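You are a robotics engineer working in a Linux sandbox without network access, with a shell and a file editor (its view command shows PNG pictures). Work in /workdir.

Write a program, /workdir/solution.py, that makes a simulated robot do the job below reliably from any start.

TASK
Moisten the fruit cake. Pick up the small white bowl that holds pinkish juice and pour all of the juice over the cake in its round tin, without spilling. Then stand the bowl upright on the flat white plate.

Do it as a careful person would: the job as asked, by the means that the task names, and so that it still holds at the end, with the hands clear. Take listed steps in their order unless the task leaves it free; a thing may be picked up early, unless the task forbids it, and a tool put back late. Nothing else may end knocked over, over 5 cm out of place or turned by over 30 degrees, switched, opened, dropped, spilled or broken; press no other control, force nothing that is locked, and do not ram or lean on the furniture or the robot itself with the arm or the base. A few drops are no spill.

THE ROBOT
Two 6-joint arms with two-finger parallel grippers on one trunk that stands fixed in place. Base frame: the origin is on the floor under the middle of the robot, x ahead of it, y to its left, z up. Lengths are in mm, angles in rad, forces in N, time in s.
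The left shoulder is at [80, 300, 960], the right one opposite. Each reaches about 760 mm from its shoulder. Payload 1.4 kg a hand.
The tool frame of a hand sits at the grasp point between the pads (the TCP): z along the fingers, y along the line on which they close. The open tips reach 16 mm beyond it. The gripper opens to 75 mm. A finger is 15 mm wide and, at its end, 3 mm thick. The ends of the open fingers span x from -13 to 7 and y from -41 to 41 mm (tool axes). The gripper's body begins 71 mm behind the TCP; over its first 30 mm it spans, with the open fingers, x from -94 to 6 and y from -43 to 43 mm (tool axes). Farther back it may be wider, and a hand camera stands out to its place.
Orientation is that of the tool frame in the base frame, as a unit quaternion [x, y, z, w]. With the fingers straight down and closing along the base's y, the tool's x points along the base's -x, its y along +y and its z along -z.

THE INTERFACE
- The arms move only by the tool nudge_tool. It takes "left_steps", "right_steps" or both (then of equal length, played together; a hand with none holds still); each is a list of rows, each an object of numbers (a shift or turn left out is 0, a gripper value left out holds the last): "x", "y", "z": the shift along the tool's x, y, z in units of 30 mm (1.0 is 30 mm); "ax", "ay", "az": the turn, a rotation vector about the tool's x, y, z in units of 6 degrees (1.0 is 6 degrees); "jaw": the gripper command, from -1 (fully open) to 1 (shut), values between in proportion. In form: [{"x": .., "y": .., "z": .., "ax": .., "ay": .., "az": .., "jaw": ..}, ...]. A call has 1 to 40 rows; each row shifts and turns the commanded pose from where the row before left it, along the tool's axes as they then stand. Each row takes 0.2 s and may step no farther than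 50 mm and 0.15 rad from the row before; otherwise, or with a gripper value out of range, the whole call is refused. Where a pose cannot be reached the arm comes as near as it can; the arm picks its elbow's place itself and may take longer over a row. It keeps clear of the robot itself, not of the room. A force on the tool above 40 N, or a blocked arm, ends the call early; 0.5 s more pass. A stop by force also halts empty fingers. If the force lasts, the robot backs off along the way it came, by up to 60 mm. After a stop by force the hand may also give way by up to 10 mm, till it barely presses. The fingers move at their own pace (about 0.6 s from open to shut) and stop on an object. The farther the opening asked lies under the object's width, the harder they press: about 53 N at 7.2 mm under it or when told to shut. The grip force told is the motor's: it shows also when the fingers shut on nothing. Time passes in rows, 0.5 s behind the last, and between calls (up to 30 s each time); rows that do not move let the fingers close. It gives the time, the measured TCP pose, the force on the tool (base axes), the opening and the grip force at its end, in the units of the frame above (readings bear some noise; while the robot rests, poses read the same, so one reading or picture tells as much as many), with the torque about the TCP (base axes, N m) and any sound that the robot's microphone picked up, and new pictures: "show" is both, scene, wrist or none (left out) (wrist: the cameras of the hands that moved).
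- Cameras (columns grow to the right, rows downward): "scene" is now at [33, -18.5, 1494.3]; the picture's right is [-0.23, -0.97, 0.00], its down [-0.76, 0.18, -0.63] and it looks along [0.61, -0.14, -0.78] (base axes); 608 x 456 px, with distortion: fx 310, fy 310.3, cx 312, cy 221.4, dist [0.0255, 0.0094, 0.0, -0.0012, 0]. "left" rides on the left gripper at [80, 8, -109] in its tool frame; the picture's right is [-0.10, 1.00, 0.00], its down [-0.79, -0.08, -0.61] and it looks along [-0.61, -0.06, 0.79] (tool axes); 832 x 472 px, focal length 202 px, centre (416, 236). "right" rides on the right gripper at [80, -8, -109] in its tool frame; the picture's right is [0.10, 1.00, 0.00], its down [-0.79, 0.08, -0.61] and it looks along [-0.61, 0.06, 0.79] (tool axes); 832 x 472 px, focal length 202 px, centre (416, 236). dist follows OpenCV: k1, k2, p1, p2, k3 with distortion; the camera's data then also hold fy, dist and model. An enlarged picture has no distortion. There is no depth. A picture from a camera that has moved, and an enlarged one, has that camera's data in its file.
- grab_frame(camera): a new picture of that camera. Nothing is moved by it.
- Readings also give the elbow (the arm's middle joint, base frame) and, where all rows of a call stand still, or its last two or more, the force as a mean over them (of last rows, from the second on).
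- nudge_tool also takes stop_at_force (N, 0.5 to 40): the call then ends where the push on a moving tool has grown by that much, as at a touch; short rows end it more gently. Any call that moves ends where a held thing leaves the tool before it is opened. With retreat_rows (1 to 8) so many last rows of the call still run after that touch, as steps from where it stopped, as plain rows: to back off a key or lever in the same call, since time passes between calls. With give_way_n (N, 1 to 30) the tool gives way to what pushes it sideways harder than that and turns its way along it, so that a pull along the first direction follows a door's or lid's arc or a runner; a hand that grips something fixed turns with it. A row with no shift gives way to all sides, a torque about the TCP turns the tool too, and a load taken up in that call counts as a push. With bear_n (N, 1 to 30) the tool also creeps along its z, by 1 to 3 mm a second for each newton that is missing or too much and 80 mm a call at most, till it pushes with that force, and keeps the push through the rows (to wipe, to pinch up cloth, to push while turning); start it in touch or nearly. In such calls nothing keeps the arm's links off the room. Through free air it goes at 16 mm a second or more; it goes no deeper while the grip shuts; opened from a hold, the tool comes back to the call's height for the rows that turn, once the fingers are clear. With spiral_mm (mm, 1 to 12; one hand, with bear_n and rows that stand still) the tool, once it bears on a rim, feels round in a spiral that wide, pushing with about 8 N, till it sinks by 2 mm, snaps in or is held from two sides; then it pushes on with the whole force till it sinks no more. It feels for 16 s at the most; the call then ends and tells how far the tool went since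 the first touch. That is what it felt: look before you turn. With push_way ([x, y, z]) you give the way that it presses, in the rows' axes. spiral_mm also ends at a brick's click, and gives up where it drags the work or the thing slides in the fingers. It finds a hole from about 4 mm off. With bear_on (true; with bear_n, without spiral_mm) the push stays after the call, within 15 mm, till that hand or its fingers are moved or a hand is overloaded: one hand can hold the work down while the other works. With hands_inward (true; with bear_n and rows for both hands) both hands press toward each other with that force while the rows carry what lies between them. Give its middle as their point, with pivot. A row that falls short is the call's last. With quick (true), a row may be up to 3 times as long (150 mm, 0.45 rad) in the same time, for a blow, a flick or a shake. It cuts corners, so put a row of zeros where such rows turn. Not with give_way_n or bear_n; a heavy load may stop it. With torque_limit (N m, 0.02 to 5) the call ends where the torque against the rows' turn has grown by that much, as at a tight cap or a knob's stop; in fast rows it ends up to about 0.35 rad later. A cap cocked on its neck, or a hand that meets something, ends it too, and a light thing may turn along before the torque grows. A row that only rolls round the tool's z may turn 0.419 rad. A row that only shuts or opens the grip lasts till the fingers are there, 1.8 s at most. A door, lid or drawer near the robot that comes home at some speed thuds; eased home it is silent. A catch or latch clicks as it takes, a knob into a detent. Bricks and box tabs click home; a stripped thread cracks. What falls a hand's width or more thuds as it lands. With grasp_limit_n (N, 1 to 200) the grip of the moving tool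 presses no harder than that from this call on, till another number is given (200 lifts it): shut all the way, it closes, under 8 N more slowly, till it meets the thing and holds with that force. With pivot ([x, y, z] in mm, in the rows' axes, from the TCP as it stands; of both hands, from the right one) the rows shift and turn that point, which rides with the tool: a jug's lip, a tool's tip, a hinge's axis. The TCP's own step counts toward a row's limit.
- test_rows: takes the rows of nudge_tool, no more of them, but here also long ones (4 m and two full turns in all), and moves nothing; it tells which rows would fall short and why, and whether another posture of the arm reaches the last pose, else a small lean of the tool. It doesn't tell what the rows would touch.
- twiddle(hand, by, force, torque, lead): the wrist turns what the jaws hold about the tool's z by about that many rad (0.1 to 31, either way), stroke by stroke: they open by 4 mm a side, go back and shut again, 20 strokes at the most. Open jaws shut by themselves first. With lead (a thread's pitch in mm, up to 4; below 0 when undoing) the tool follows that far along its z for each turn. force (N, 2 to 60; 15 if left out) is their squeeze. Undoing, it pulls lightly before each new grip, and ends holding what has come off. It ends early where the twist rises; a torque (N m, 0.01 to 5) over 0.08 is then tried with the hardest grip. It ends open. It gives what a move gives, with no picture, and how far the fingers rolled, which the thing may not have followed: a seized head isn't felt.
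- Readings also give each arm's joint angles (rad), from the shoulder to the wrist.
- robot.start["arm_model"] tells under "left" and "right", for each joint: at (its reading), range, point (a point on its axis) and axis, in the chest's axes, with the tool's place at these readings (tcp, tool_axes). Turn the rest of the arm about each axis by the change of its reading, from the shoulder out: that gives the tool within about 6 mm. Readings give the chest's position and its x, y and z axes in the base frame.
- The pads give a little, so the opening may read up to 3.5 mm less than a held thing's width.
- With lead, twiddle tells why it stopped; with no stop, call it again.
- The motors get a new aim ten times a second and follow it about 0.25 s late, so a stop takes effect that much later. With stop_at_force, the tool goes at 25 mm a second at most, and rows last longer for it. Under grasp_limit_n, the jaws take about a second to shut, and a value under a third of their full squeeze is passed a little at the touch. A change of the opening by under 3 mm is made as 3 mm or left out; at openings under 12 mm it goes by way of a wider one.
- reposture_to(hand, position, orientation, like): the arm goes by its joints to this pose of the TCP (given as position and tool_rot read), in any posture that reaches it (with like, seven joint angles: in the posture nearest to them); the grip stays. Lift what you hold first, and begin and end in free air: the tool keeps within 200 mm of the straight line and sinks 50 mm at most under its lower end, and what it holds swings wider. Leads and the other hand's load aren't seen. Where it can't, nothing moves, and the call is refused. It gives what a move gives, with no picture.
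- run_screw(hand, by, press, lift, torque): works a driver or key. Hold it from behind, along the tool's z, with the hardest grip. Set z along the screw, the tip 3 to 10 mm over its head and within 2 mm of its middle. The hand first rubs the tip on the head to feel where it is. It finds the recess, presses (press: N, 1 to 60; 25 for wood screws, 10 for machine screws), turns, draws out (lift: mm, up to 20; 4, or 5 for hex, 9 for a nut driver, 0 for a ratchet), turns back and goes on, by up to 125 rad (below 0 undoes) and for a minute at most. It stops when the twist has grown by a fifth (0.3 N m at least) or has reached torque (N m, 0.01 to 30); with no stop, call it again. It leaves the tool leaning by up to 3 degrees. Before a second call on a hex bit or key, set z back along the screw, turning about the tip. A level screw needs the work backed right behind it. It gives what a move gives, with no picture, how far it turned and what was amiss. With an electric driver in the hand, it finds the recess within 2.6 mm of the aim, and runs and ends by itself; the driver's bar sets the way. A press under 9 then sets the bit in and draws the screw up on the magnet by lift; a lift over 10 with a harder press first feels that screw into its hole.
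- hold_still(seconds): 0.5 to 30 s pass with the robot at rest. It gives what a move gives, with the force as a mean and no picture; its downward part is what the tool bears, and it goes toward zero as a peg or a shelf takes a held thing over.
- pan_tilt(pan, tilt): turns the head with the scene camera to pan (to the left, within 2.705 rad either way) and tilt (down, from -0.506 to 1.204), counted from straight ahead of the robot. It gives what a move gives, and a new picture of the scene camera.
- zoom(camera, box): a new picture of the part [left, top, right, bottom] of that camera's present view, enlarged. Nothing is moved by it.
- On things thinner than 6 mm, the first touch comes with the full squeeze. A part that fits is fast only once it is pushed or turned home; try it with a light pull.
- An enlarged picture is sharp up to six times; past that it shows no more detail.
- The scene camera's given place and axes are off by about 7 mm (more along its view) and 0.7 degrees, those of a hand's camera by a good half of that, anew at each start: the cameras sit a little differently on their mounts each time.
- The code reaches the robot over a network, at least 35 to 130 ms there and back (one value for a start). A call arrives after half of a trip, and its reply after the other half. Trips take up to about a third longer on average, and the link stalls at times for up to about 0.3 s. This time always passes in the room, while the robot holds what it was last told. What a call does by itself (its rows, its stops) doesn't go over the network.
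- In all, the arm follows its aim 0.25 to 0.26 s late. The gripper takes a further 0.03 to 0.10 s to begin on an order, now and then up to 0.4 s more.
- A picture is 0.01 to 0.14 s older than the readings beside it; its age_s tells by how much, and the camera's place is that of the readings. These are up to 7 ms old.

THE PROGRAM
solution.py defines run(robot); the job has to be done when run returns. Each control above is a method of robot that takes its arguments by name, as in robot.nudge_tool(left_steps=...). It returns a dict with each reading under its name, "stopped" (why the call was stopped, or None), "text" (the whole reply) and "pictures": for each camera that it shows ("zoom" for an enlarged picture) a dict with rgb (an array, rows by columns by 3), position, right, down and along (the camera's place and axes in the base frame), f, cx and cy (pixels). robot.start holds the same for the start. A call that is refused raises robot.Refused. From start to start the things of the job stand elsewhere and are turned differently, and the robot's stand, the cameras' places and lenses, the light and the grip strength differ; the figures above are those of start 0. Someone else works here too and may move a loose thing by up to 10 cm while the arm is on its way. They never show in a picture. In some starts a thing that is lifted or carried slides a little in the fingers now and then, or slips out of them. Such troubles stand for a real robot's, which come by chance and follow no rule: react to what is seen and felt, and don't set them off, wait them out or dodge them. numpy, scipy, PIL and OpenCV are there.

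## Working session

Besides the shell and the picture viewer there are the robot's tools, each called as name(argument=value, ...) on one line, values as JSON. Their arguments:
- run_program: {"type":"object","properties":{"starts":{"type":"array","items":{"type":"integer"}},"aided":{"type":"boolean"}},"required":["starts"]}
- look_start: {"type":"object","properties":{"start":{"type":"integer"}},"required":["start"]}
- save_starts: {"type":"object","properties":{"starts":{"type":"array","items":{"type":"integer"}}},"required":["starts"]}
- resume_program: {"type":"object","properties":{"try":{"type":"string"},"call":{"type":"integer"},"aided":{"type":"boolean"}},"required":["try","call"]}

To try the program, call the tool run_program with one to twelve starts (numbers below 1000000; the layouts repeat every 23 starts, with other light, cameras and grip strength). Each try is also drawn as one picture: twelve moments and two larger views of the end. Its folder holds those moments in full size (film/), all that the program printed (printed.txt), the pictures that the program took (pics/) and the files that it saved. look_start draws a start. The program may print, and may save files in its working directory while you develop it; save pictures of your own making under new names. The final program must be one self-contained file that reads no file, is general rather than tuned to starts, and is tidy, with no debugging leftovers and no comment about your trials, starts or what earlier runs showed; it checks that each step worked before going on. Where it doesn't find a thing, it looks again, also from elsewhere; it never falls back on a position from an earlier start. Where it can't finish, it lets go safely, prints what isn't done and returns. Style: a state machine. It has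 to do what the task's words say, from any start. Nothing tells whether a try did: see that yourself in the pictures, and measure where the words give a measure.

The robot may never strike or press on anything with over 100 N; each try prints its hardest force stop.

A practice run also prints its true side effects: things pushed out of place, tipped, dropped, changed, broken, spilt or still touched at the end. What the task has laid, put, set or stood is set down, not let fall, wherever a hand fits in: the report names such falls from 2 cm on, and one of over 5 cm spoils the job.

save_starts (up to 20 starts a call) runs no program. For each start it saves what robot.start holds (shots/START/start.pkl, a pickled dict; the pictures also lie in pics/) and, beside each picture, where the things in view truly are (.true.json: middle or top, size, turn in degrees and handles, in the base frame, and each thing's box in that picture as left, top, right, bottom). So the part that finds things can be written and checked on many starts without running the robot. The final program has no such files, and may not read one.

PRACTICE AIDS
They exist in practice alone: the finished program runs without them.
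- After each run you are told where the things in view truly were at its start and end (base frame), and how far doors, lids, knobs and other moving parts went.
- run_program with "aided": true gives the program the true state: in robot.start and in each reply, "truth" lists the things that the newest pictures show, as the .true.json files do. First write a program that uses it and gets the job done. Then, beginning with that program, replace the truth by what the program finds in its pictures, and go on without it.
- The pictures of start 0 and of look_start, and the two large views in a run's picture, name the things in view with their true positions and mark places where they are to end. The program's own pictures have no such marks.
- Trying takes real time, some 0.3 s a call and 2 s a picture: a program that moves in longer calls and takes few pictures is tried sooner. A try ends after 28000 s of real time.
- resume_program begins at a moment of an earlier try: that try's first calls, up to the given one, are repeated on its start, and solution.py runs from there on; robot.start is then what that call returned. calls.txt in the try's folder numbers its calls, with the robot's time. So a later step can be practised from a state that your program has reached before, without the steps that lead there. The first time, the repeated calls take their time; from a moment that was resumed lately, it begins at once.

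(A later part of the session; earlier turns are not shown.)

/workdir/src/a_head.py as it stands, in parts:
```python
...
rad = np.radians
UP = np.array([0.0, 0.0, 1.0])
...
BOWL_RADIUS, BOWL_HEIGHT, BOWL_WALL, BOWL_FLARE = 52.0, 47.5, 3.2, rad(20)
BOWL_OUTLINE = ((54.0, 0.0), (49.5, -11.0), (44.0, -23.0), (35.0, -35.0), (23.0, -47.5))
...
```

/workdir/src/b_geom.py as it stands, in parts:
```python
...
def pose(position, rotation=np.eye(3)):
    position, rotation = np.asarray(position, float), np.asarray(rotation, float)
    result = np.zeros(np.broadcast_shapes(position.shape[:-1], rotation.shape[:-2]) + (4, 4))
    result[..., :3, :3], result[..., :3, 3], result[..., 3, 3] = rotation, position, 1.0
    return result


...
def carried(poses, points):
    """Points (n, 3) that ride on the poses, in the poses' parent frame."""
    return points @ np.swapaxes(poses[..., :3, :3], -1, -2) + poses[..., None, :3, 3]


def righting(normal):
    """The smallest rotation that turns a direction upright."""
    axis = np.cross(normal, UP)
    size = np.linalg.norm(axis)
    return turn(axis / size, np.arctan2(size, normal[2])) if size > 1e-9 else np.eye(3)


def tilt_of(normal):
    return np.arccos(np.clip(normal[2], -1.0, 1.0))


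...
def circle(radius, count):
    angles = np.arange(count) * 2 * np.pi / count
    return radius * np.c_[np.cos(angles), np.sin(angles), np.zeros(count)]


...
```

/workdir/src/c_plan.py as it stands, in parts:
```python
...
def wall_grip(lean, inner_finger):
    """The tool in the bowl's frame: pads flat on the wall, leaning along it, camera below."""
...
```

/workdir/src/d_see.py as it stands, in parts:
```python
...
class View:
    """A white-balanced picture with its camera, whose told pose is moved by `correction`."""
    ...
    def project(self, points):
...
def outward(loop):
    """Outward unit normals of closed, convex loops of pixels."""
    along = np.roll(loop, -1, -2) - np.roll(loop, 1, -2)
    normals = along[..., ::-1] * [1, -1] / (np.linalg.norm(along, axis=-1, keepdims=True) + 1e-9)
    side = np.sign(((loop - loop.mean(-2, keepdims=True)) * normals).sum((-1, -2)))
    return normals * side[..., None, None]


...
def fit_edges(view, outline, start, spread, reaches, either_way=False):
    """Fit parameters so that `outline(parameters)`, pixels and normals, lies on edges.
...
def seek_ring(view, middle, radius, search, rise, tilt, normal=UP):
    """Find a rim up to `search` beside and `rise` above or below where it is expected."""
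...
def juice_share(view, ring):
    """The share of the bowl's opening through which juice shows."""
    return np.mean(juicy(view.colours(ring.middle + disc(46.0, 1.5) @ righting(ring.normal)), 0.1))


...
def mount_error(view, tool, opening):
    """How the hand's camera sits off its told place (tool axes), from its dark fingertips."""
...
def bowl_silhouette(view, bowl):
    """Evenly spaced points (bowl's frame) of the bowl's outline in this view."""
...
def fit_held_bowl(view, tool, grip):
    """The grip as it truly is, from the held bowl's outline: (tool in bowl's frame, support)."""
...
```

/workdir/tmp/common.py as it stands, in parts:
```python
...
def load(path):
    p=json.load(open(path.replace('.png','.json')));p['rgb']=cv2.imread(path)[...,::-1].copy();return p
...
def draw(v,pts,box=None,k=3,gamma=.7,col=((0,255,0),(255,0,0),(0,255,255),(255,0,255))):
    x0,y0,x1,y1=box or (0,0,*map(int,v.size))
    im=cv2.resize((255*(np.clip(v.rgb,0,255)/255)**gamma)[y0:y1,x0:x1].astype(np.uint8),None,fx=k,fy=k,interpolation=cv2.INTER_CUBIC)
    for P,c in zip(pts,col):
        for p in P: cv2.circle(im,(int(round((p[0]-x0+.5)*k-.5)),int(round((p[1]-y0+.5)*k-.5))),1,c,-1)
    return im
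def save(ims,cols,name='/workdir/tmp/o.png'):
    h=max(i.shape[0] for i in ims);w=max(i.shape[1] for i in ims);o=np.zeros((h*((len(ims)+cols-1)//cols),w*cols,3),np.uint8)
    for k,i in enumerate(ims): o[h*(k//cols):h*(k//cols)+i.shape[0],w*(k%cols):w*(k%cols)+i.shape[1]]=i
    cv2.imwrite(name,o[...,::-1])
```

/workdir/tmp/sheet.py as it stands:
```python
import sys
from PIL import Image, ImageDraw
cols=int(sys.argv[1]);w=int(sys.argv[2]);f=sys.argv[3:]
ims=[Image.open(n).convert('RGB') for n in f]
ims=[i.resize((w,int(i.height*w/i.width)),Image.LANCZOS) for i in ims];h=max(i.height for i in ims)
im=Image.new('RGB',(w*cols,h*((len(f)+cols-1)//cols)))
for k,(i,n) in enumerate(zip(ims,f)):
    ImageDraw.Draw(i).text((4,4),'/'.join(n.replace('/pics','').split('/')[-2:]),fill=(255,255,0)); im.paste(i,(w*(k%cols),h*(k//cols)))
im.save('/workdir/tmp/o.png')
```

```bash
cd /workdir && cat runs/006_start0/printed.txt | cut -c1-260 | head -120; ls runs/006_start0 runs/006_start0/pics | head -150
```

```text
135.0 (array([ 0.8,  0.3,  1.9,  0.1, -0.2, -0.3]), np.float64(160.84947810206654))
look t 7.4 pos [ 409.1   -4.1 1063.8] err [ 0.9 -1.9  3.8] [ 0.2 -0.3 -0.1] w 41.9 0.0 F [-3.4, -3.6, -3.1] None None []
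     bowl [483.0, -22.0, 925.0] 0 [900.0, 949.0] [108.0, 106.0, 49.0]
still t 8.6 pos [ 408.9   -3.4 1062.9] err [ 0.7 -1.2  2.9] [ 0.2 -0.2  0.1] w 41.9 0.0 F [-1.2, -1.4, 0.8] [-0.98, -1.9, -0.59] None []
     bowl [483.0, -22.0, 925.0] 0 [900.0, 949.0] [108.0, 106.0, 49.0]
look2 t 10.2 pos [427.5   5.6 996.2] err [-0.7  0.8  6.2] [ 0.4 -0.2 -0.3] w 41.9 0.1 F [-0.2, -0.4, 2.6] None None []
     bowl [483.0, -22.0, 925.0] 0 [900.0, 949.0] [108.0, 106.0, 49.0]
at t 12.2 pos [448.1  14.2 946.5] err [-0.1  1.4  6.5] [ 0.3 -0.3 -0.3] w 41.9 0.2 F [-1.8, -0.1, 1.7] None None []
     bowl [483.0, -22.0, 925.0] 0 [900.0, 949.0] [108.0, 106.0, 49.0]
fix t 12.9 pos [447.4  13.2 938.8] err [-0.8  1.7  5.3] [ 0.3 -0.2 -0.3] w 41.9 0.0 F [-0.1, 1.3, 2.2] None None []
     bowl [483.0, -22.0, 925.0] 0 [900.0, 949.0] [108.0, 106.0, 49.0]
shut t 15.1 pos [451.3  12.7 941.7] err [3.1 1.2 8.2] [ 0.2 -1.4 -0.5] w 7.6 53.4 F [-1.3, -0.8, 1.8] [-1.4, -0.73, 1.98] None []
     bowl [482.0, -23.0, 926.0] 3 [898.0, 954.0] [108.0, 106.0, 49.0]
lift t 16.9 pos [443.2   8.2 945. ] err [ -5.   -3.3 -18.5] [-1.9  1.6  0.1] w 7.4 53.0 F [-0.8, -1.4, -5.2] None None []
     bowl [473.0, -27.0, 926.0] 4 [896.0, 956.0] [108.0, 106.0, 49.0]
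lift2 t 19.2 pos [ 443.5    8.8 1011. ] err [ -4.7  -2.7 -22.5] [-2.1  2.4  0.3] w 7.4 52.8 F [-0.9, -0.3, -4.5] None None []
     bowl [472.0, -26.0, 992.0] 5 [961.0, 1022.0] [108.0, 106.0, 49.0]
carry t 23.0 pos [ 561.7 -174.8 1032.3] err [-5.3  2.9 -7.7] [0.5 1.8 1. ] w 7.4 53.3 F [-8.6, -3.5, -5.0] None None []
     bowl [562.0, -217.0, 1016.0] 4 [986.0, 1047.0] [108.0, 106.0, 49.0]
pour30 t 26.0 pos [ 564.  -186.2 1053.3] err [ -3.    1.3 -17.5] [-0.7  2.9  0.2] w 7.4 53.2 F [11.7, 3.6, 2.7] None None []
     bowl [560.0, -218.0, 1017.0] 33 [956.0, 1078.0] [108.0, 106.0, 49.0]
pour45 t 27.8 pos [ 564.  -202.3 1062.1] err [ -3.   -0.2 -17.3] [-0.7  2.9 -0. ] w 7.4 53.0 F [8.9, 1.5, 3.8] None None []
     bowl [560.0, -226.0, 1018.0] 48 [947.0, 1090.0] [108.0, 106.0, 49.0]
pour55 t 29.2 pos [ 565.5 -215.5 1069.2] err [ -1.5  -0.7 -16.1] [-0.9  2.7 -0.1] w 7.4 52.3 F [8.3, 0.0, 2.7] None None []
     bowl [562.0, -232.0, 1022.0] 58 [946.0, 1098.0] [108.0, 106.0, 49.0]
pour65 t 30.7 pos [ 566.9 -230.6 1078. ] err [ -0.1  -1.2 -13.1] [-0.6  2.2 -0.3] w 7.2 53.0 F [4.5, -0.2, 1.6] None None []
     bowl [564.0, -240.0, 1029.0] 69 [951.0, 1107.0] [108.0, 106.0, 49.0]
pour75 t 32.1 pos [ 567.7 -246.7 1087.3] err [  0.7  -1.2 -10.5] [-0.4  1.6 -0.2] w 7.2 53.2 F [3.2, -0.5, 0.6] None None []
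     bowl [567.0, -248.0, 1038.0] 79 [961.0, 1115.0] [108.0, 106.0, 49.0]
pour90 t 33.9 pos [ 567.  -272.  1100.6] err [ 0.  -0.5 -2.7] [-0.7  0.8 -0.5] w 7.2 53.0 F [-0.7, -0.1, 1.0] None None []
     bowl [570.0, -263.0, 1053.0] 94 [977.0, 1128.0] [108.0, 106.0, 49.0]
pour102 t 35.3 pos [ 567.9 -292.8 1100.7] err [ 0.9 -0.1 -1.9] [-0.3  0.7 -0.5] w 7.2 52.9 F [0.8, 0.6, 1.7] None None []
     bowl [573.0, -275.0, 1056.0] 107 [979.0, 1133.0] [108.0, 106.0, 49.0]
back t 42.9 pos [ 563.5 -177.6 1039.8] err [-3.5  0.1 -0.2] [1.  1.1 0.2] w 7.2 52.9 F [3.8, 1.6, 2.8] None None []
     bowl [564.0, -222.0, 1023.0] 5 [992.0, 1054.0] [108.0, 106.0, 49.0]
toplate t 47.7 pos [ 382.1  178.1 1029.4] err [-1.7 -4.5 -6.6] [-0.5  1.1 -0.7] w 7.2 52.4 F [-5.3, -11.6, -6.6] None None []
     bowl [421.0, 149.0, 1009.0] 5 [977.0, 1040.0] [108.0, 106.0, 49.0]
above t 49.7 pos [382.1 178.5 967.1] err [-1.7 -4.1 -3.9] [-0.7  1.2 -0.7] w 7.2 53.0 F [-1.3, -1.1, 0.0] None None []
     bowl [421.0, 149.0, 946.0] 5 [914.0, 978.0] [108.0, 106.0, 49.0]
down t 50.7 pos [381.9 178.9 964.5] err [-1.9 -3.7 -2.5] [-0.5  1.2 -0.6] w 7.2 53.3 F [0.7, 0.2, 1.1] None None []
     bowl [421.0, 149.0, 943.0] 5 [912.0, 975.0] [108.0, 106.0, 49.0]
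down t 51.6 pos [381.6 178.8 961.5] err [-2.2 -3.8 -1.5] [-0.4  1.2 -0.7] w 7.2 52.9 F [-0.1, 1.4, 0.0] None None []
     bowl [421.0, 149.0, 940.0] 6 [908.0, 972.0] [108.0, 106.0, 49.0]
down t 52.6 pos [381.9 179.  958.1] err [-1.9 -3.6 -0.9] [-0.5  1.1 -0.7] w 7.2 53.3 F [-2.2, -3.9, 0.3] None None []
     bowl [421.0, 149.0, 937.0] 6 [905.0, 969.0] [108.0, 106.0, 49.0]
down t 53.5 pos [381.6 179.5 954.5] err [-2.2 -3.1 -0.5] [-0.4  1.1 -0.6] w 7.2 53.5 F [-0.1, 1.2, 1.1] None None []
     bowl [422.0, 150.0, 933.0] 6 [902.0, 965.0] [108.0, 106.0, 49.0]
down t 54.5 pos [382.8 181.2 954.1] err [-1.  -1.4  3.1] [ 0.   0.7 -0.6] w 7.2 53.1 F [0.4, 0.7, 1.7] None None []
     bowl [423.0, 152.0, 933.0] 6 [901.0, 965.0] [108.0, 106.0, 49.0]
down t 55.5 pos [383.7 182.4 953.8] err [-0.1 -0.2  6.8] [ 0.5  0.3 -0.5] w 7.2 52.7 F [2.2, 2.3, 3.0] None None []
     bowl [424.0, 153.0, 933.0] 6 [901.0, 965.0] [108.0, 106.0, 49.0]
down t 56.4 pos [385.  184.1 954. ] err [ 1.2  1.5 11. ] [ 1.1 -0.3 -0.5] w 7.2 53.4 F [1.3, 2.3, 2.8] None None []
     bowl [426.0, 155.0, 933.0] 6 [902.0, 964.0] [108.0, 106.0, 49.0]
down t 57.4 pos [385.9 185.1 953.4] err [ 2.1  2.5 14.4] [ 1.5 -0.7 -0.6] w 7.2 52.6 F [1.4, 1.0, 2.5] None None []
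     bowl [427.0, 156.0, 933.0] 6 [902.0, 964.0] [108.0, 106.0, 49.0]
down t 58.3 pos [387.9 185.6 953.1] err [ 4.1  3.  18.1] [ 2.  -1.2 -0.6] w 7.2 52.7 F [-1.6, -3.0, 1.5] None None []
     bowl [428.0, 157.0, 933.0] 7 [902.0, 964.0] [108.0, 106.0, 49.0]
open t 60.3 pos [387.9 186.  954.3] err [ 4.1  3.4 19.3] [ 2.  -1.3 -0.5] w 30.2 0.0 F [1.2, 0.6, 0.9] [0.56, 0.87, 0.33] None []
     bowl [427.0, 161.0, 931.0] 0 [906.0, 956.0] [108.0, 106.0, 49.0]
away t 62.3 pos [ 347.   146.4 1005.1] err [ 2.5  3.5 -2.2] [0.3 0.1 0.3] w 30.2 0.0 F [2.7, 5.5, 1.7] None None []
     bowl [423.0, 160.0, 931.0] 0 [906.0, 956.0] [108.0, 106.0, 49.0]
runs/006_start0:
calls.txt
film
film.png
pics
printed.txt
solution.py

runs/006_start0/pics:
000_left.json
000_left.png
000_right.json
000_right.png
000_scene.json
000_scene.png
001_scene.json
001_scene.png
002_right.json
002_right.png
002_scene.json
002_scene.png
004_zoom.json
004_zoom.png
005_right.json
005_right.png
006_right.json
006_right.png
009_zoom.json
009_zoom.png
010_right.json
010_right.png
011_zoom.json
011_zoom.png
012_right.json
012_right.png
012_scene.json
012_scene.png
013_zoom.json
013_zoom.png
015_right.json
015_right.png
015_scene.json
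015_scene.png
016_zoom.json
016_zoom.png
018_zoom.json
018_zoom.png
020_zoom.json
020_zoom.png
021_right.json
021_right.png
023_zoom.json
023_zoom.png
025_zoom.json
025_zoom.png
027_zoom.json
027_zoom.png
029_zoom.json
029_zoom.png
030_right.json
030_right.png
032_zoom.json
032_zoom.png
034_right.json
034_right.png
034_scene.json
034_scene.png
035_zoom.json
035_zoom.png
037_right.json
037_right.png
037_scene.json
037_scene.png
038_zoom.json
038_zoom.png
040_scene.json
040_scene.png
042_scene.json
042_scene.png
044_scene.json
044_scene.png
046_scene.json
046_scene.png
048_zoom.json
048_zoom.png
049_right.json
049_right.png
049_scene.json
049_scene.png
050_right.json
050_right.png
050_scene.json
050_scene.png
051_zoom.json
051_zoom.png
```

```bash
cd /workdir && P=runs/006_start0/pics; python3 tmp/sheet.py 3 640 $P/002_right.png $P/005_right.png $P/010_right.png $P/015_right.png $P/021_right.png $P/030_right.png $P/034_right.png $P/037_right.png $P/050_right.png; nproc; free -g
```

```text
2
               total        used        free      shared  buff/cache   available
Mem:               3           0           3           0           0           3
Swap:              0           0           0
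```

View /workdir/tmp/o.png

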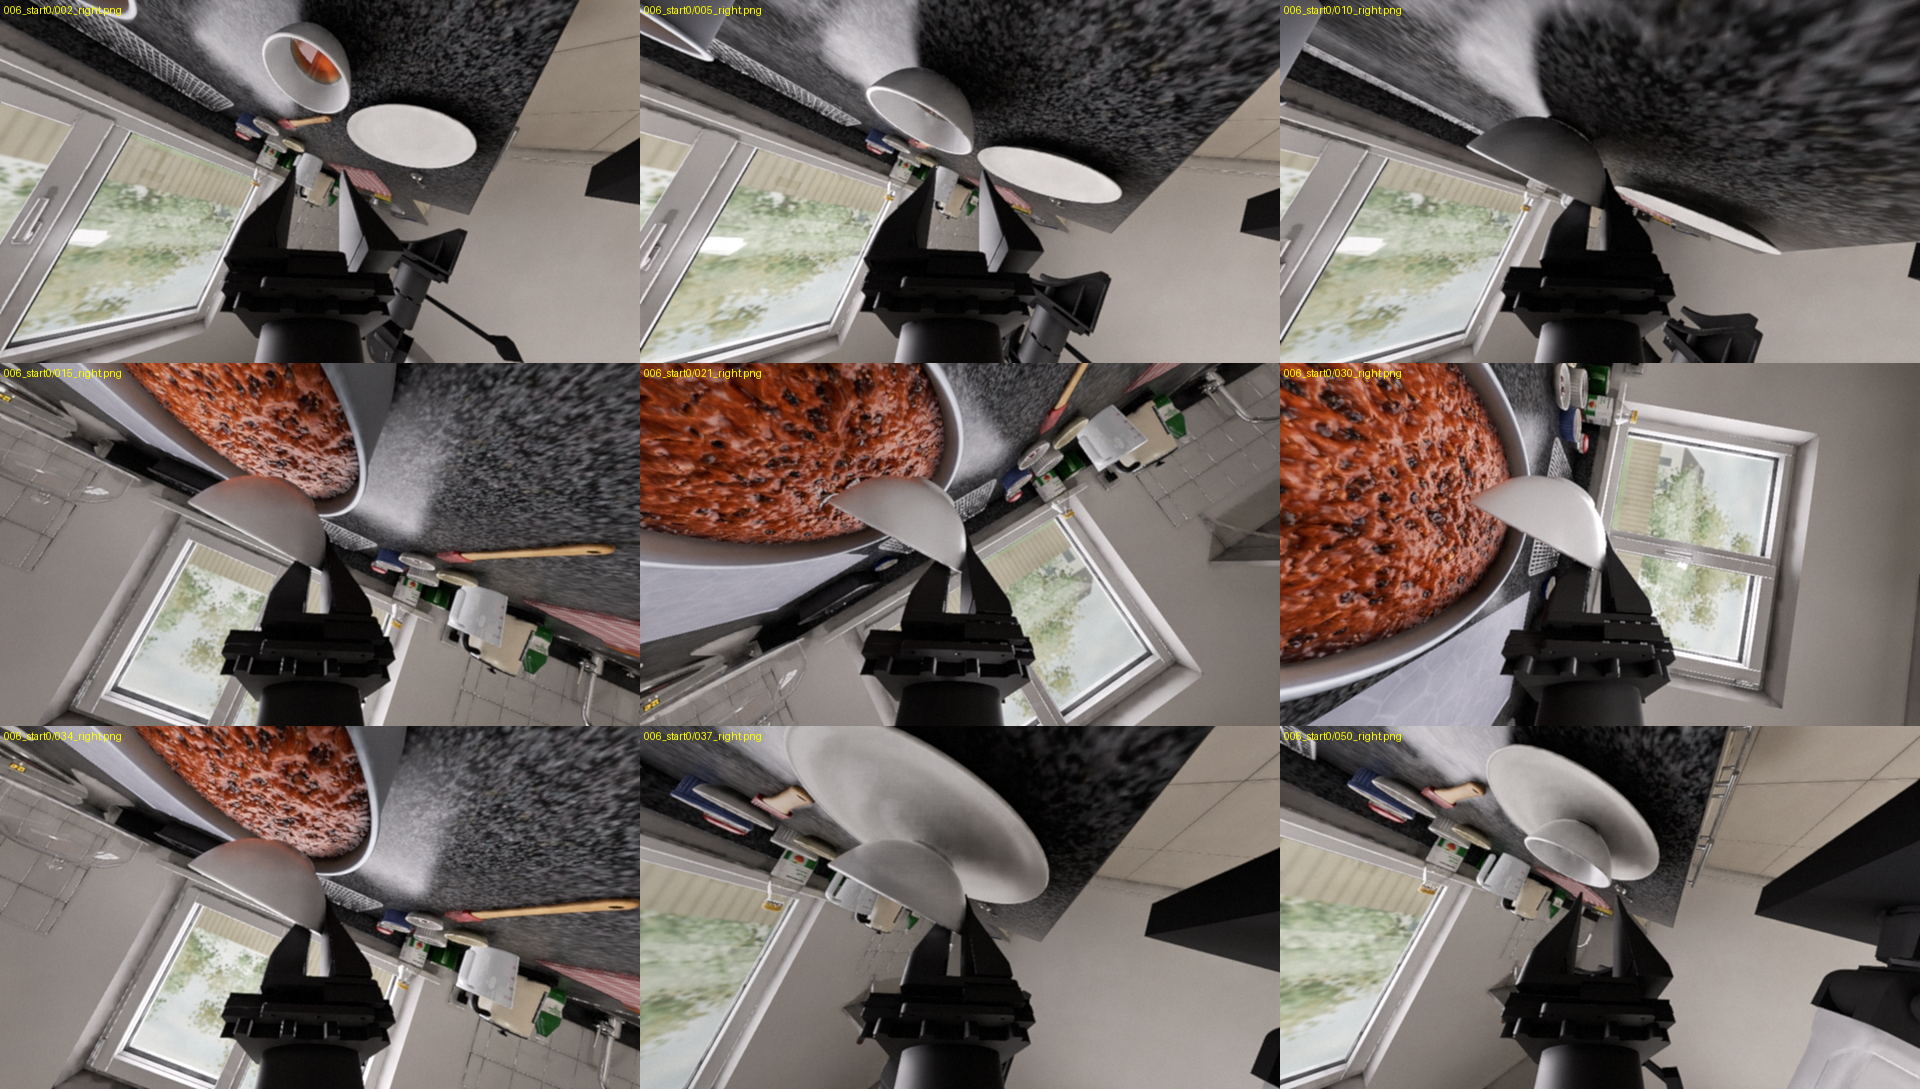

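```bash
cd /workdir && cat runs/006_start0/pics/002_right.json; echo; cat runs/006_start0/calls.txt | cut -c1-200 | head -20; cat > tmp/t5.py <<'EOF'
exec(open('tmp/common.py').read())
P='runs/006_start0/pics/'
def tool_of(p):
    # tool pose from the told camera pose (right hand)
    A=np.array([p[k] for k in('right','down','along')]).T
    c=np.array([[0.10,1.00,0.0],[-0.79,0.08,-0.61],[-0.61,0.06,0.79]]).T
    u,_,vt=np.linalg.svd(c);c=u@vt
    R=A@c.T
    return pose(np.array(p['position'])-R@[80,-8,-109],R)
ims=[]
for n in('002','005','006'):
    p=load(P+n+'_right.png');v=View(p);t0=time.time()
    r=seek_ring(v,np.array([490,-10,947.5]),BOWL_RADIUS,40,20,0.08)
    print(n,r.middle,np.degrees(r.normal),r.support,time.time()-t0,juice_share(v,r),mount_error(v,tool_of(p),42))
    ims.append(draw(v,[v.project(r.middle+circle(BOWL_RADIUS,60)@righting(r.normal))],(216,0,616,290),2))
g=wall_grip(rad(50),-1)
for n in('010','012','015','021','030','034','037'):
    p=load(P+n+'_right.png');v=View(p);t0=time.time();T=tool_of(p)
    g2,s=fit_held_bowl(v,T,g)
    d=np.linalg.inv(g)@g2
    print(n,d[:3,3],np.degrees(Rotation.from_matrix(d[:3,:3]).as_rotvec()),s,time.time()-t0,'bowl',(T@np.linalg.inv(g2))[:3,3],np.degrees(tilt_of((T@np.linalg.inv(g2))[:3,2])))
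    b=T@np.linalg.inv(g2)
    ims.append(draw(v,[v.project(carried(b,bowl_silhouette(v,b)))],(216,0,616,290),2))
save(ims[:2]+ims[3:],3)
EOF
python3 tmp/t5.py
```

```text
{"position": [316.7, -102.3, 1074.1], "right": [-0.6852, 0.6011, -0.4115], "down": [-0.2708, 0.3142, 0.9099], "along": [0.6762, 0.7349, -0.0526], "f": 202.5, "cx": 416.0, "cy": 236.0, "age_s": 0.096}
1 1.2 s pan_tilt
2 7.4 s nudge_tool
3 8.6 s nudge_tool
4 8.6 s zoom
5 10.2 s nudge_tool
6 12.2 s nudge_tool
7 12.9 s nudge_tool
8 13.0 s zoom
9 15.1 s nudge_tool
10 15.2 s zoom
11 16.9 s nudge_tool
12 17.0 s zoom
13 19.2 s nudge_tool
14 23.0 s nudge_tool
15 23.0 s zoom
16 26.0 s nudge_tool
17 26.1 s zoom
18 27.8 s nudge_tool
19 27.9 s zoom
20 29.2 s nudge_tool
002 [481.9 -14.2 966.6] [-2.  -1.2 57.2] 0.9916666666666667 0.22662830352783203 0.15488670950287453 None
005 [482.  -16.3 965.4] [-1.9 -1.3 57.2] 1.0 0.34524011611938477 0.0 None
006 [523.  -12.8 966.8] [-2.9 -1.4 57.2] 0.9833333333333333 0.26772451400756836 0.0 None
010 [11.8 -0.1 12. ] [-0.5  8.2  0.2] 0.68 0.4064483642578125 bowl [478.4 -20.4 966.2] 8.951607554577489
012 [11.9  1.  10.9] [ 0.8  6.7 -2.1] 0.75 0.4153296947479248 bowl [474.2 -24.4 966.9] 4.694878035210506
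015 [11.8 -2.1 14.2] [-0.5  4.9 -4.9] 0.8 0.4019317626953125 bowl [ 555.8 -216.7 1053.6] 5.768879568287632
021 [11.2 -2.9 16.2] [-0.   4.9 -5. ] 0.8 0.40295934677124023 bowl [ 555.7 -256.7 1049.2] 57.9129528206626
030 [11.6 -3.7 13.4] [ 0.3  6.2 -4.1] 0.81 0.4088261127471924 bowl [ 561.4 -304.  1056.9] 105.06994812180987
034 [ 6.7 -2.  12.1] [-2.3 -1.7 -1.1] 0.72 0.4244213104248047 bowl [ 556.7 -220.  1059.5] 1.767516477276906
037 [10.7 -1.3 13.4] [ 1.8  7.1 -2.1] 0.86 0.4230475425720215 bowl [417.7 154.2 987.7] 6.705703518721716
```

View /workdir/tmp/o.png

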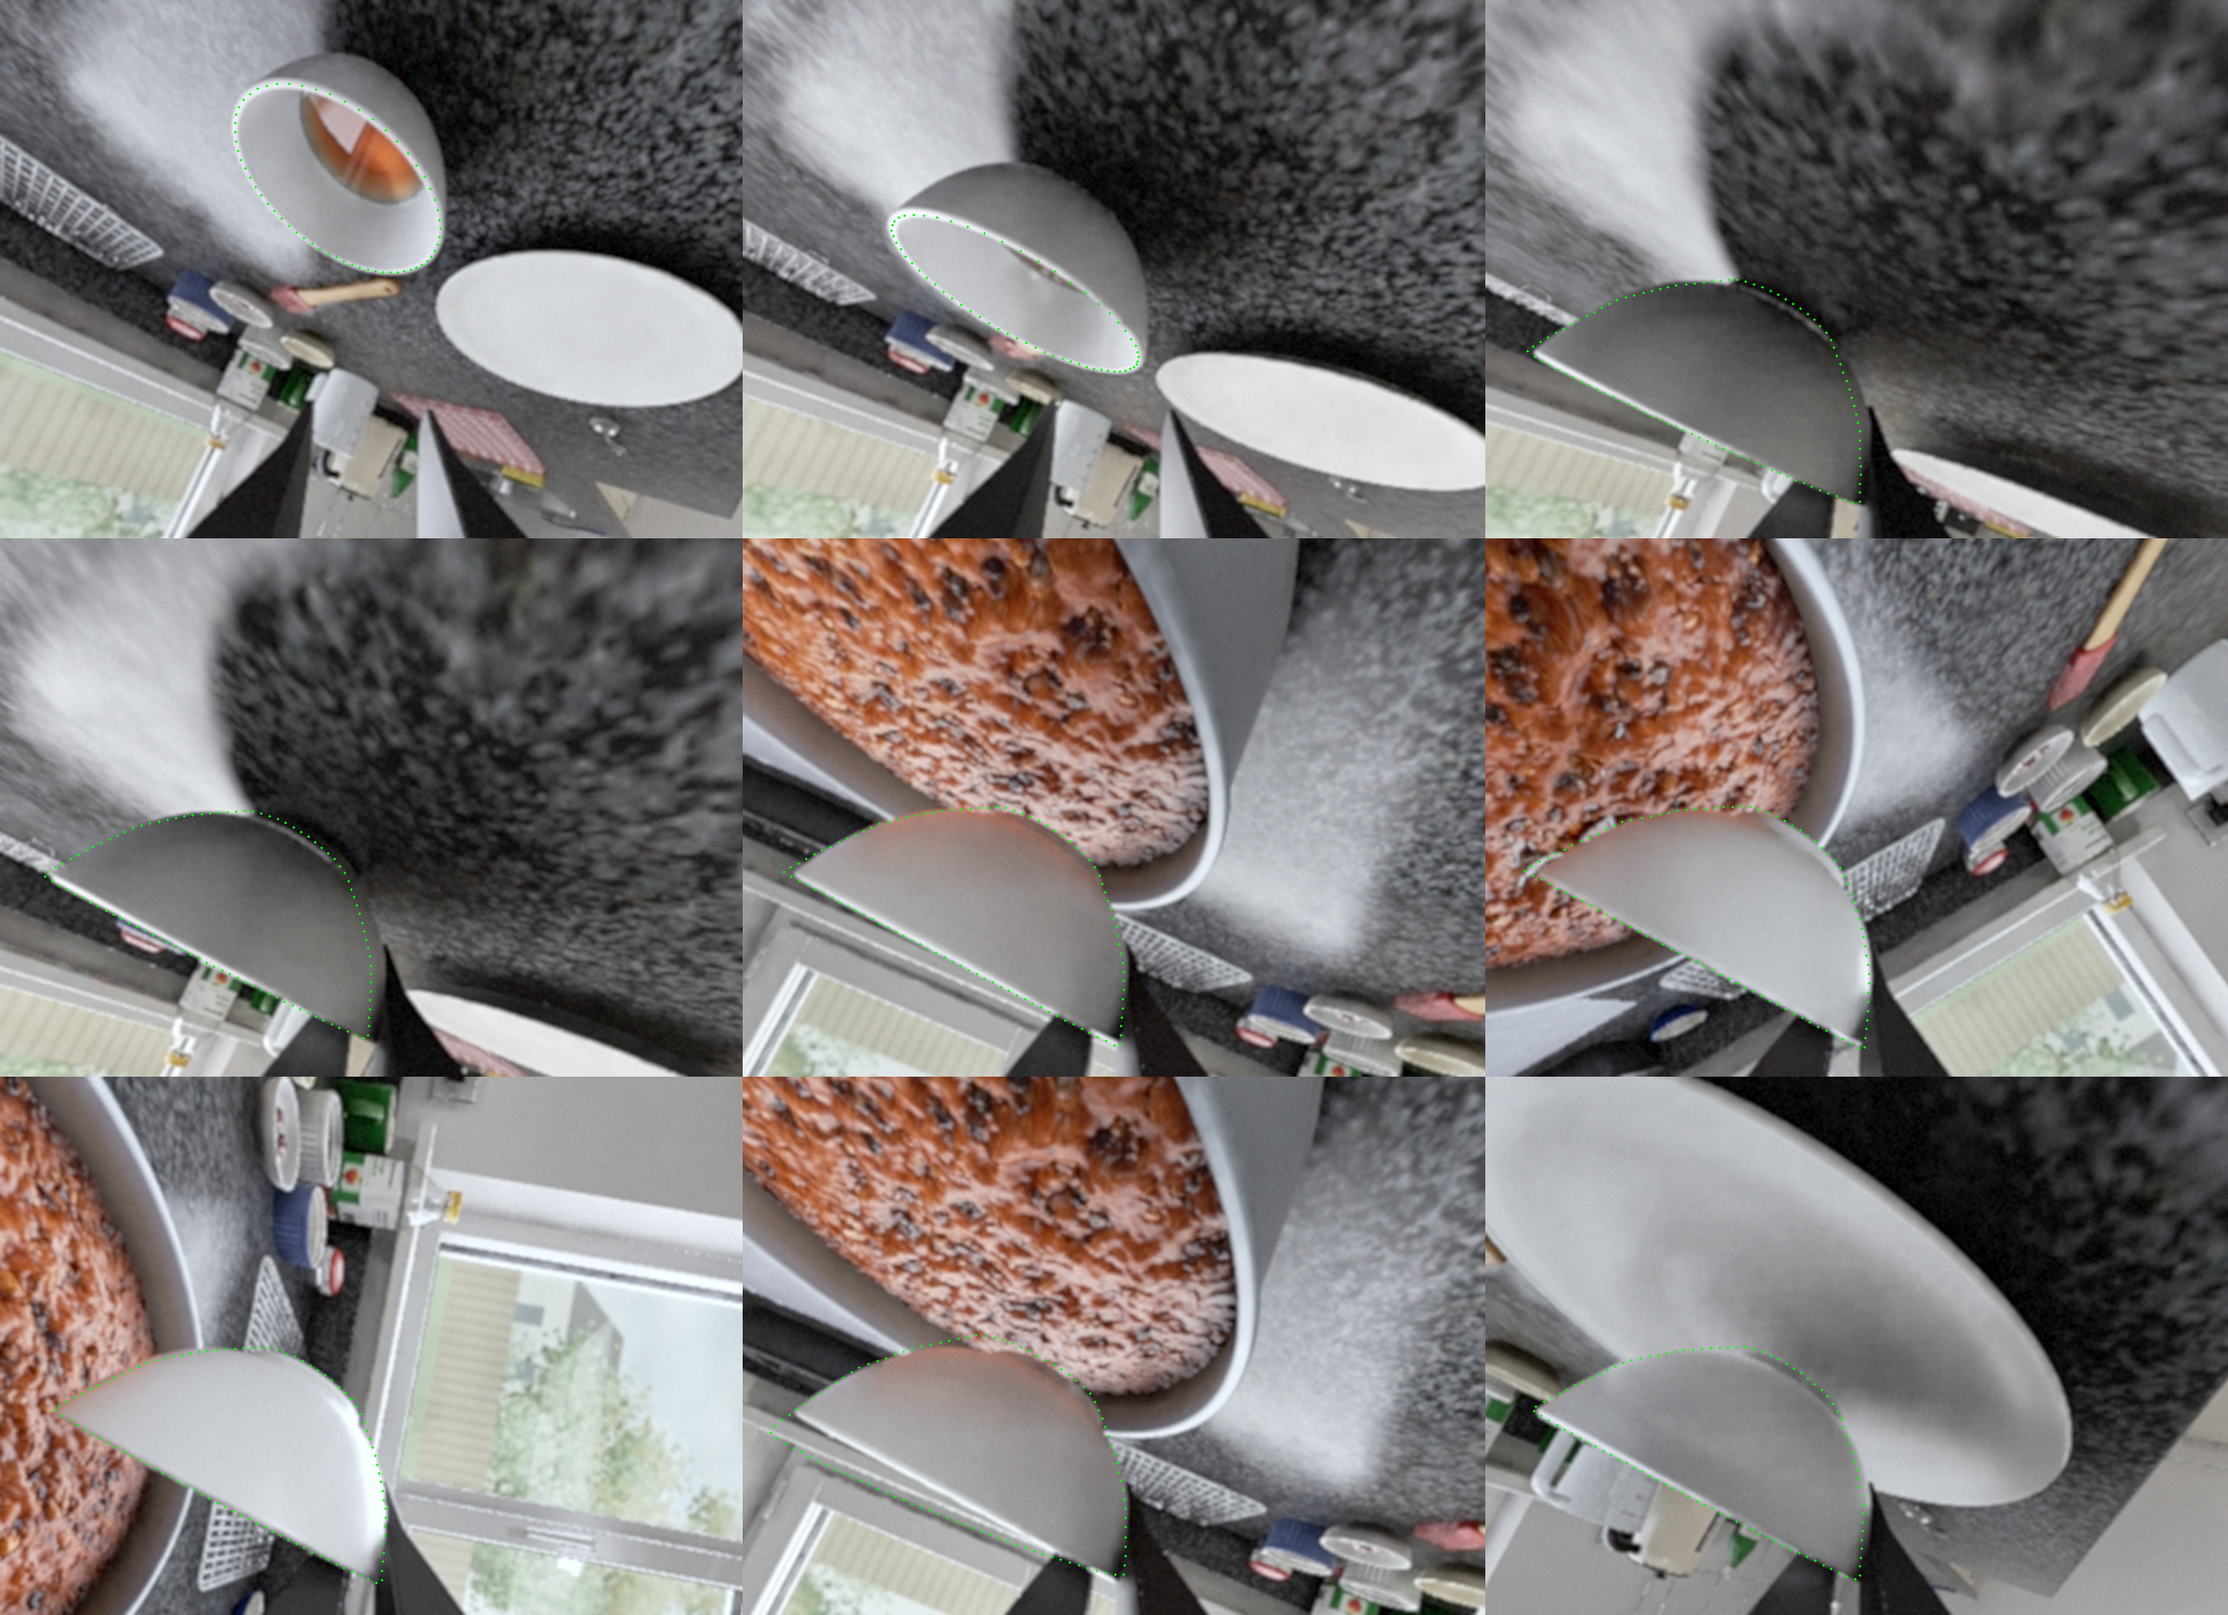

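```bash
cd /workdir && cat > tmp/t6.py <<'EOF'
exec(open('tmp/common.py').read())
P='runs/006_start0/pics/'
ims=[]
zs=np.array([0,-6,-12,-18,-24,-30,-36,-42,-47.5])
r0=np.interp(-zs,[-z for r,z in BOWL_OUTLINE],[r for r,z in BOWL_OUTLINE])
for n in('005_right','004_zoom'):
    p=load(P+n+'.png');v=View(p)
    r=seek_ring(v,np.array([482,-15,965.]),BOWL_RADIUS,10,6,0.08)
    print(n,r.middle,r.support)
    b=pose(r.middle,righting(r.normal).T)
    k=5 if 'right' in n else 2
    L=[v.project(carried(b,circle(rr,90)+z*UP)) for rr,z in BOWL_OUTLINE]
    c=v.project(r.middle).astype(int);h=450//k
    ims.append(draw(v,[np.concatenate(L)],(max(c[0]-h,0),max(c[1]-h,0),c[0]+h,c[1]+h),k))
for n in('015_right','037_right'):
    v=View(load(P+n+'.png'));ims.append(draw(v,[],(240,130,440,290),5))
save(ims,2)
EOF
python3 tmp/t6.py
```

```text
005_right [481.9 -16.5 965.4] 1.0
004_zoom [481.9 -13.1 966.8] 1.0
```

View /workdir/tmp/o.png

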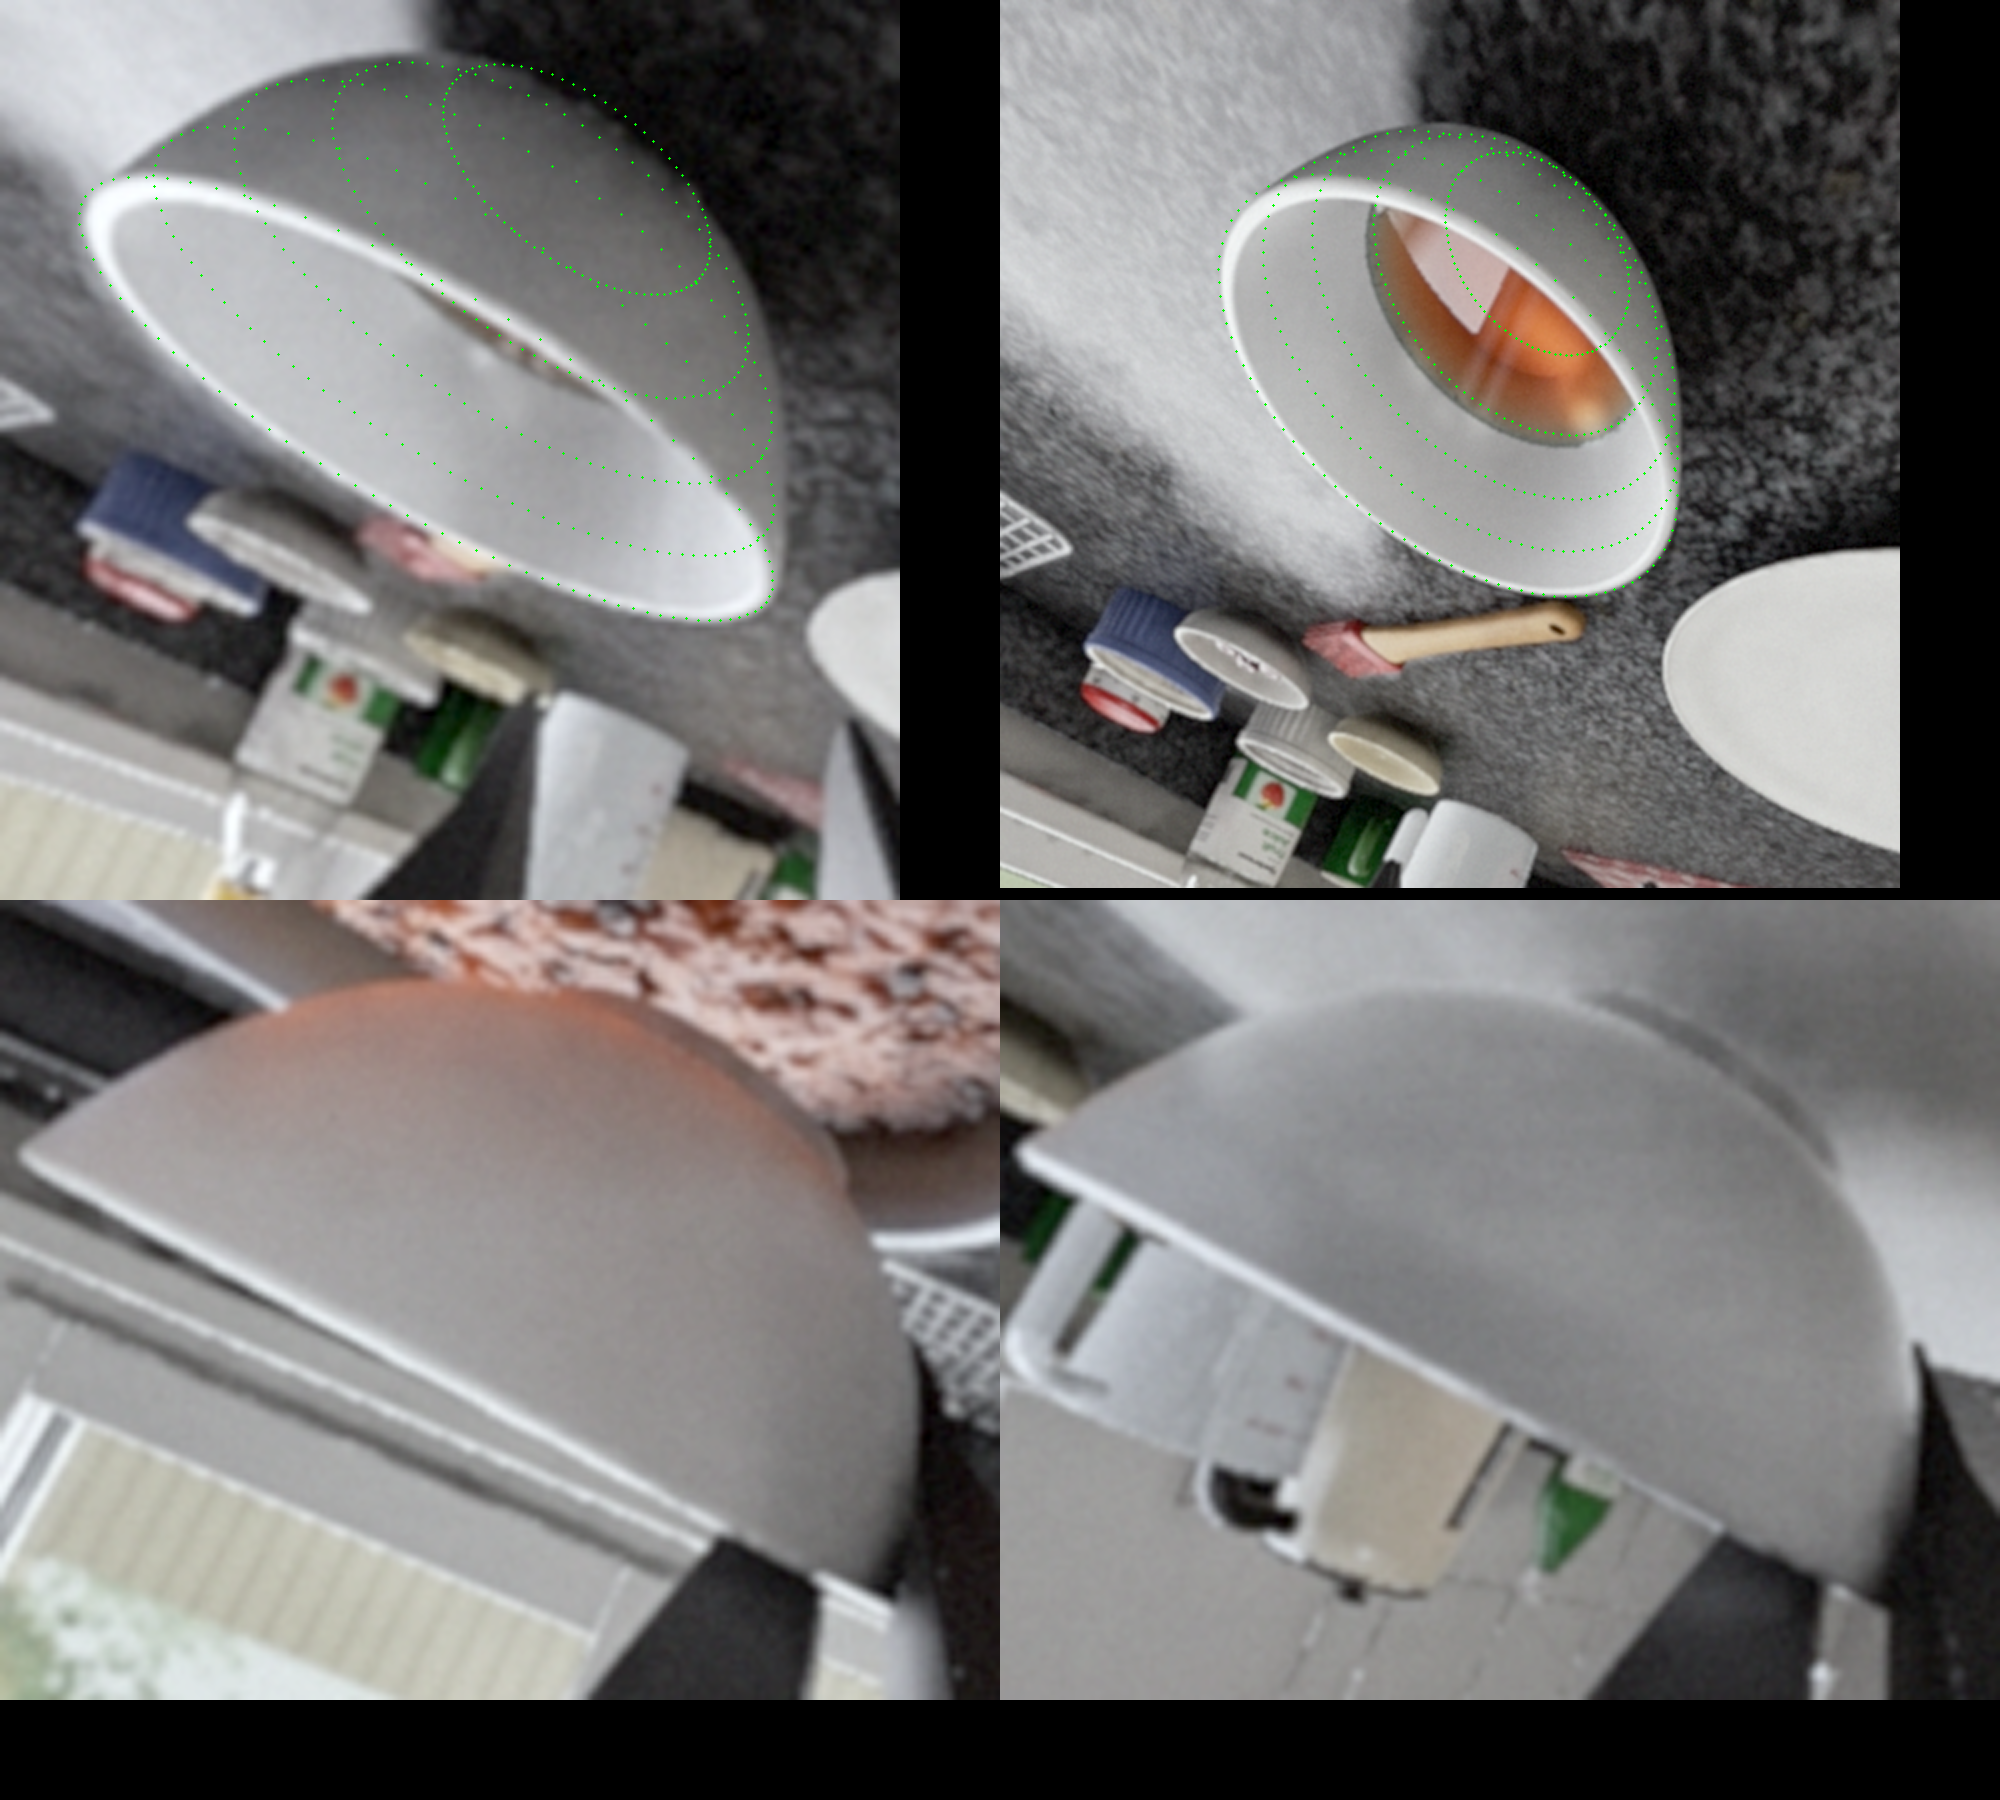

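```bash
cd /workdir && cat > tmp/t6.py <<'EOF'
exec(open('tmp/common.py').read())
P='runs/006_start0/pics/'
ims=[]
zs=np.array([0,-7,-14,-21,-28,-34,-39,-43.5,-47.5])
def prof(a): 
    t=-zs/40; return a[0]-a[1]*t-a[2]*t**2-a[3]*t**4
for n in('005_right','004_zoom'):
    p=load(P+n+'.png');v=View(p)
    r=seek_ring(v,np.array([482,-15,965.]),BOWL_RADIUS,10,6,0.08)
    b=pose(r.middle,righting(r.normal).T)
    vals=np.array([53.6,10,5,3.])
    for it in range(3):
        rr=prof(vals)
        pts=np.array([(i,a) for i in range(1,len(zs)-1) for a in np.arange(180)*2*np.pi/180])
        def P3(vals,pts): 
            i=pts[:,0].astype(int);R=prof(vals)[i];return carried(b,np.c_[R*np.cos(pts[:,1]),R*np.sin(pts[:,1]),zs[i]])
        px=v.project(P3(vals,pts));h=cv2.convexHull(px.astype(np.float32),returnPoints=False)[:,0]
        N=outward(px[h]);keep=pts[h,0]>1;sel=pts[h][keep];N=N[keep]
        vals,s=fit_edges(v,lambda x:(v.project(P3(x,sel)),N),vals,np.array([.1,5,5,3]),[6,4,3],True)
    print(n,vals,s,prof(vals))
    k=5 if 'right' in n else 2
    L=[v.project(carried(b,circle(rr,90)+z*UP)) for rr,z in zip(prof(vals),zs)]
    c=v.project(r.middle).astype(int);h=450//k
    ims.append(draw(v,[np.concatenate(L)],(max(c[0]-h,0),max(c[1]-h,0),c[0]+h,c[1]+h),k))
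save(ims,2)
EOF
python3 tmp/t6.py
```

```text
005_right [53.6 13.4 -1.7 10.6] 0.8947368421052632 [53.6 51.3 49.  46.2 42.5 38.  32.7 26.3 19.1]
004_zoom [53.6 11.   5.7  5.7] 0.9850746268656716 [53.6 51.5 48.9 45.8 41.7 37.1 32.3 26.9 21.1]
```

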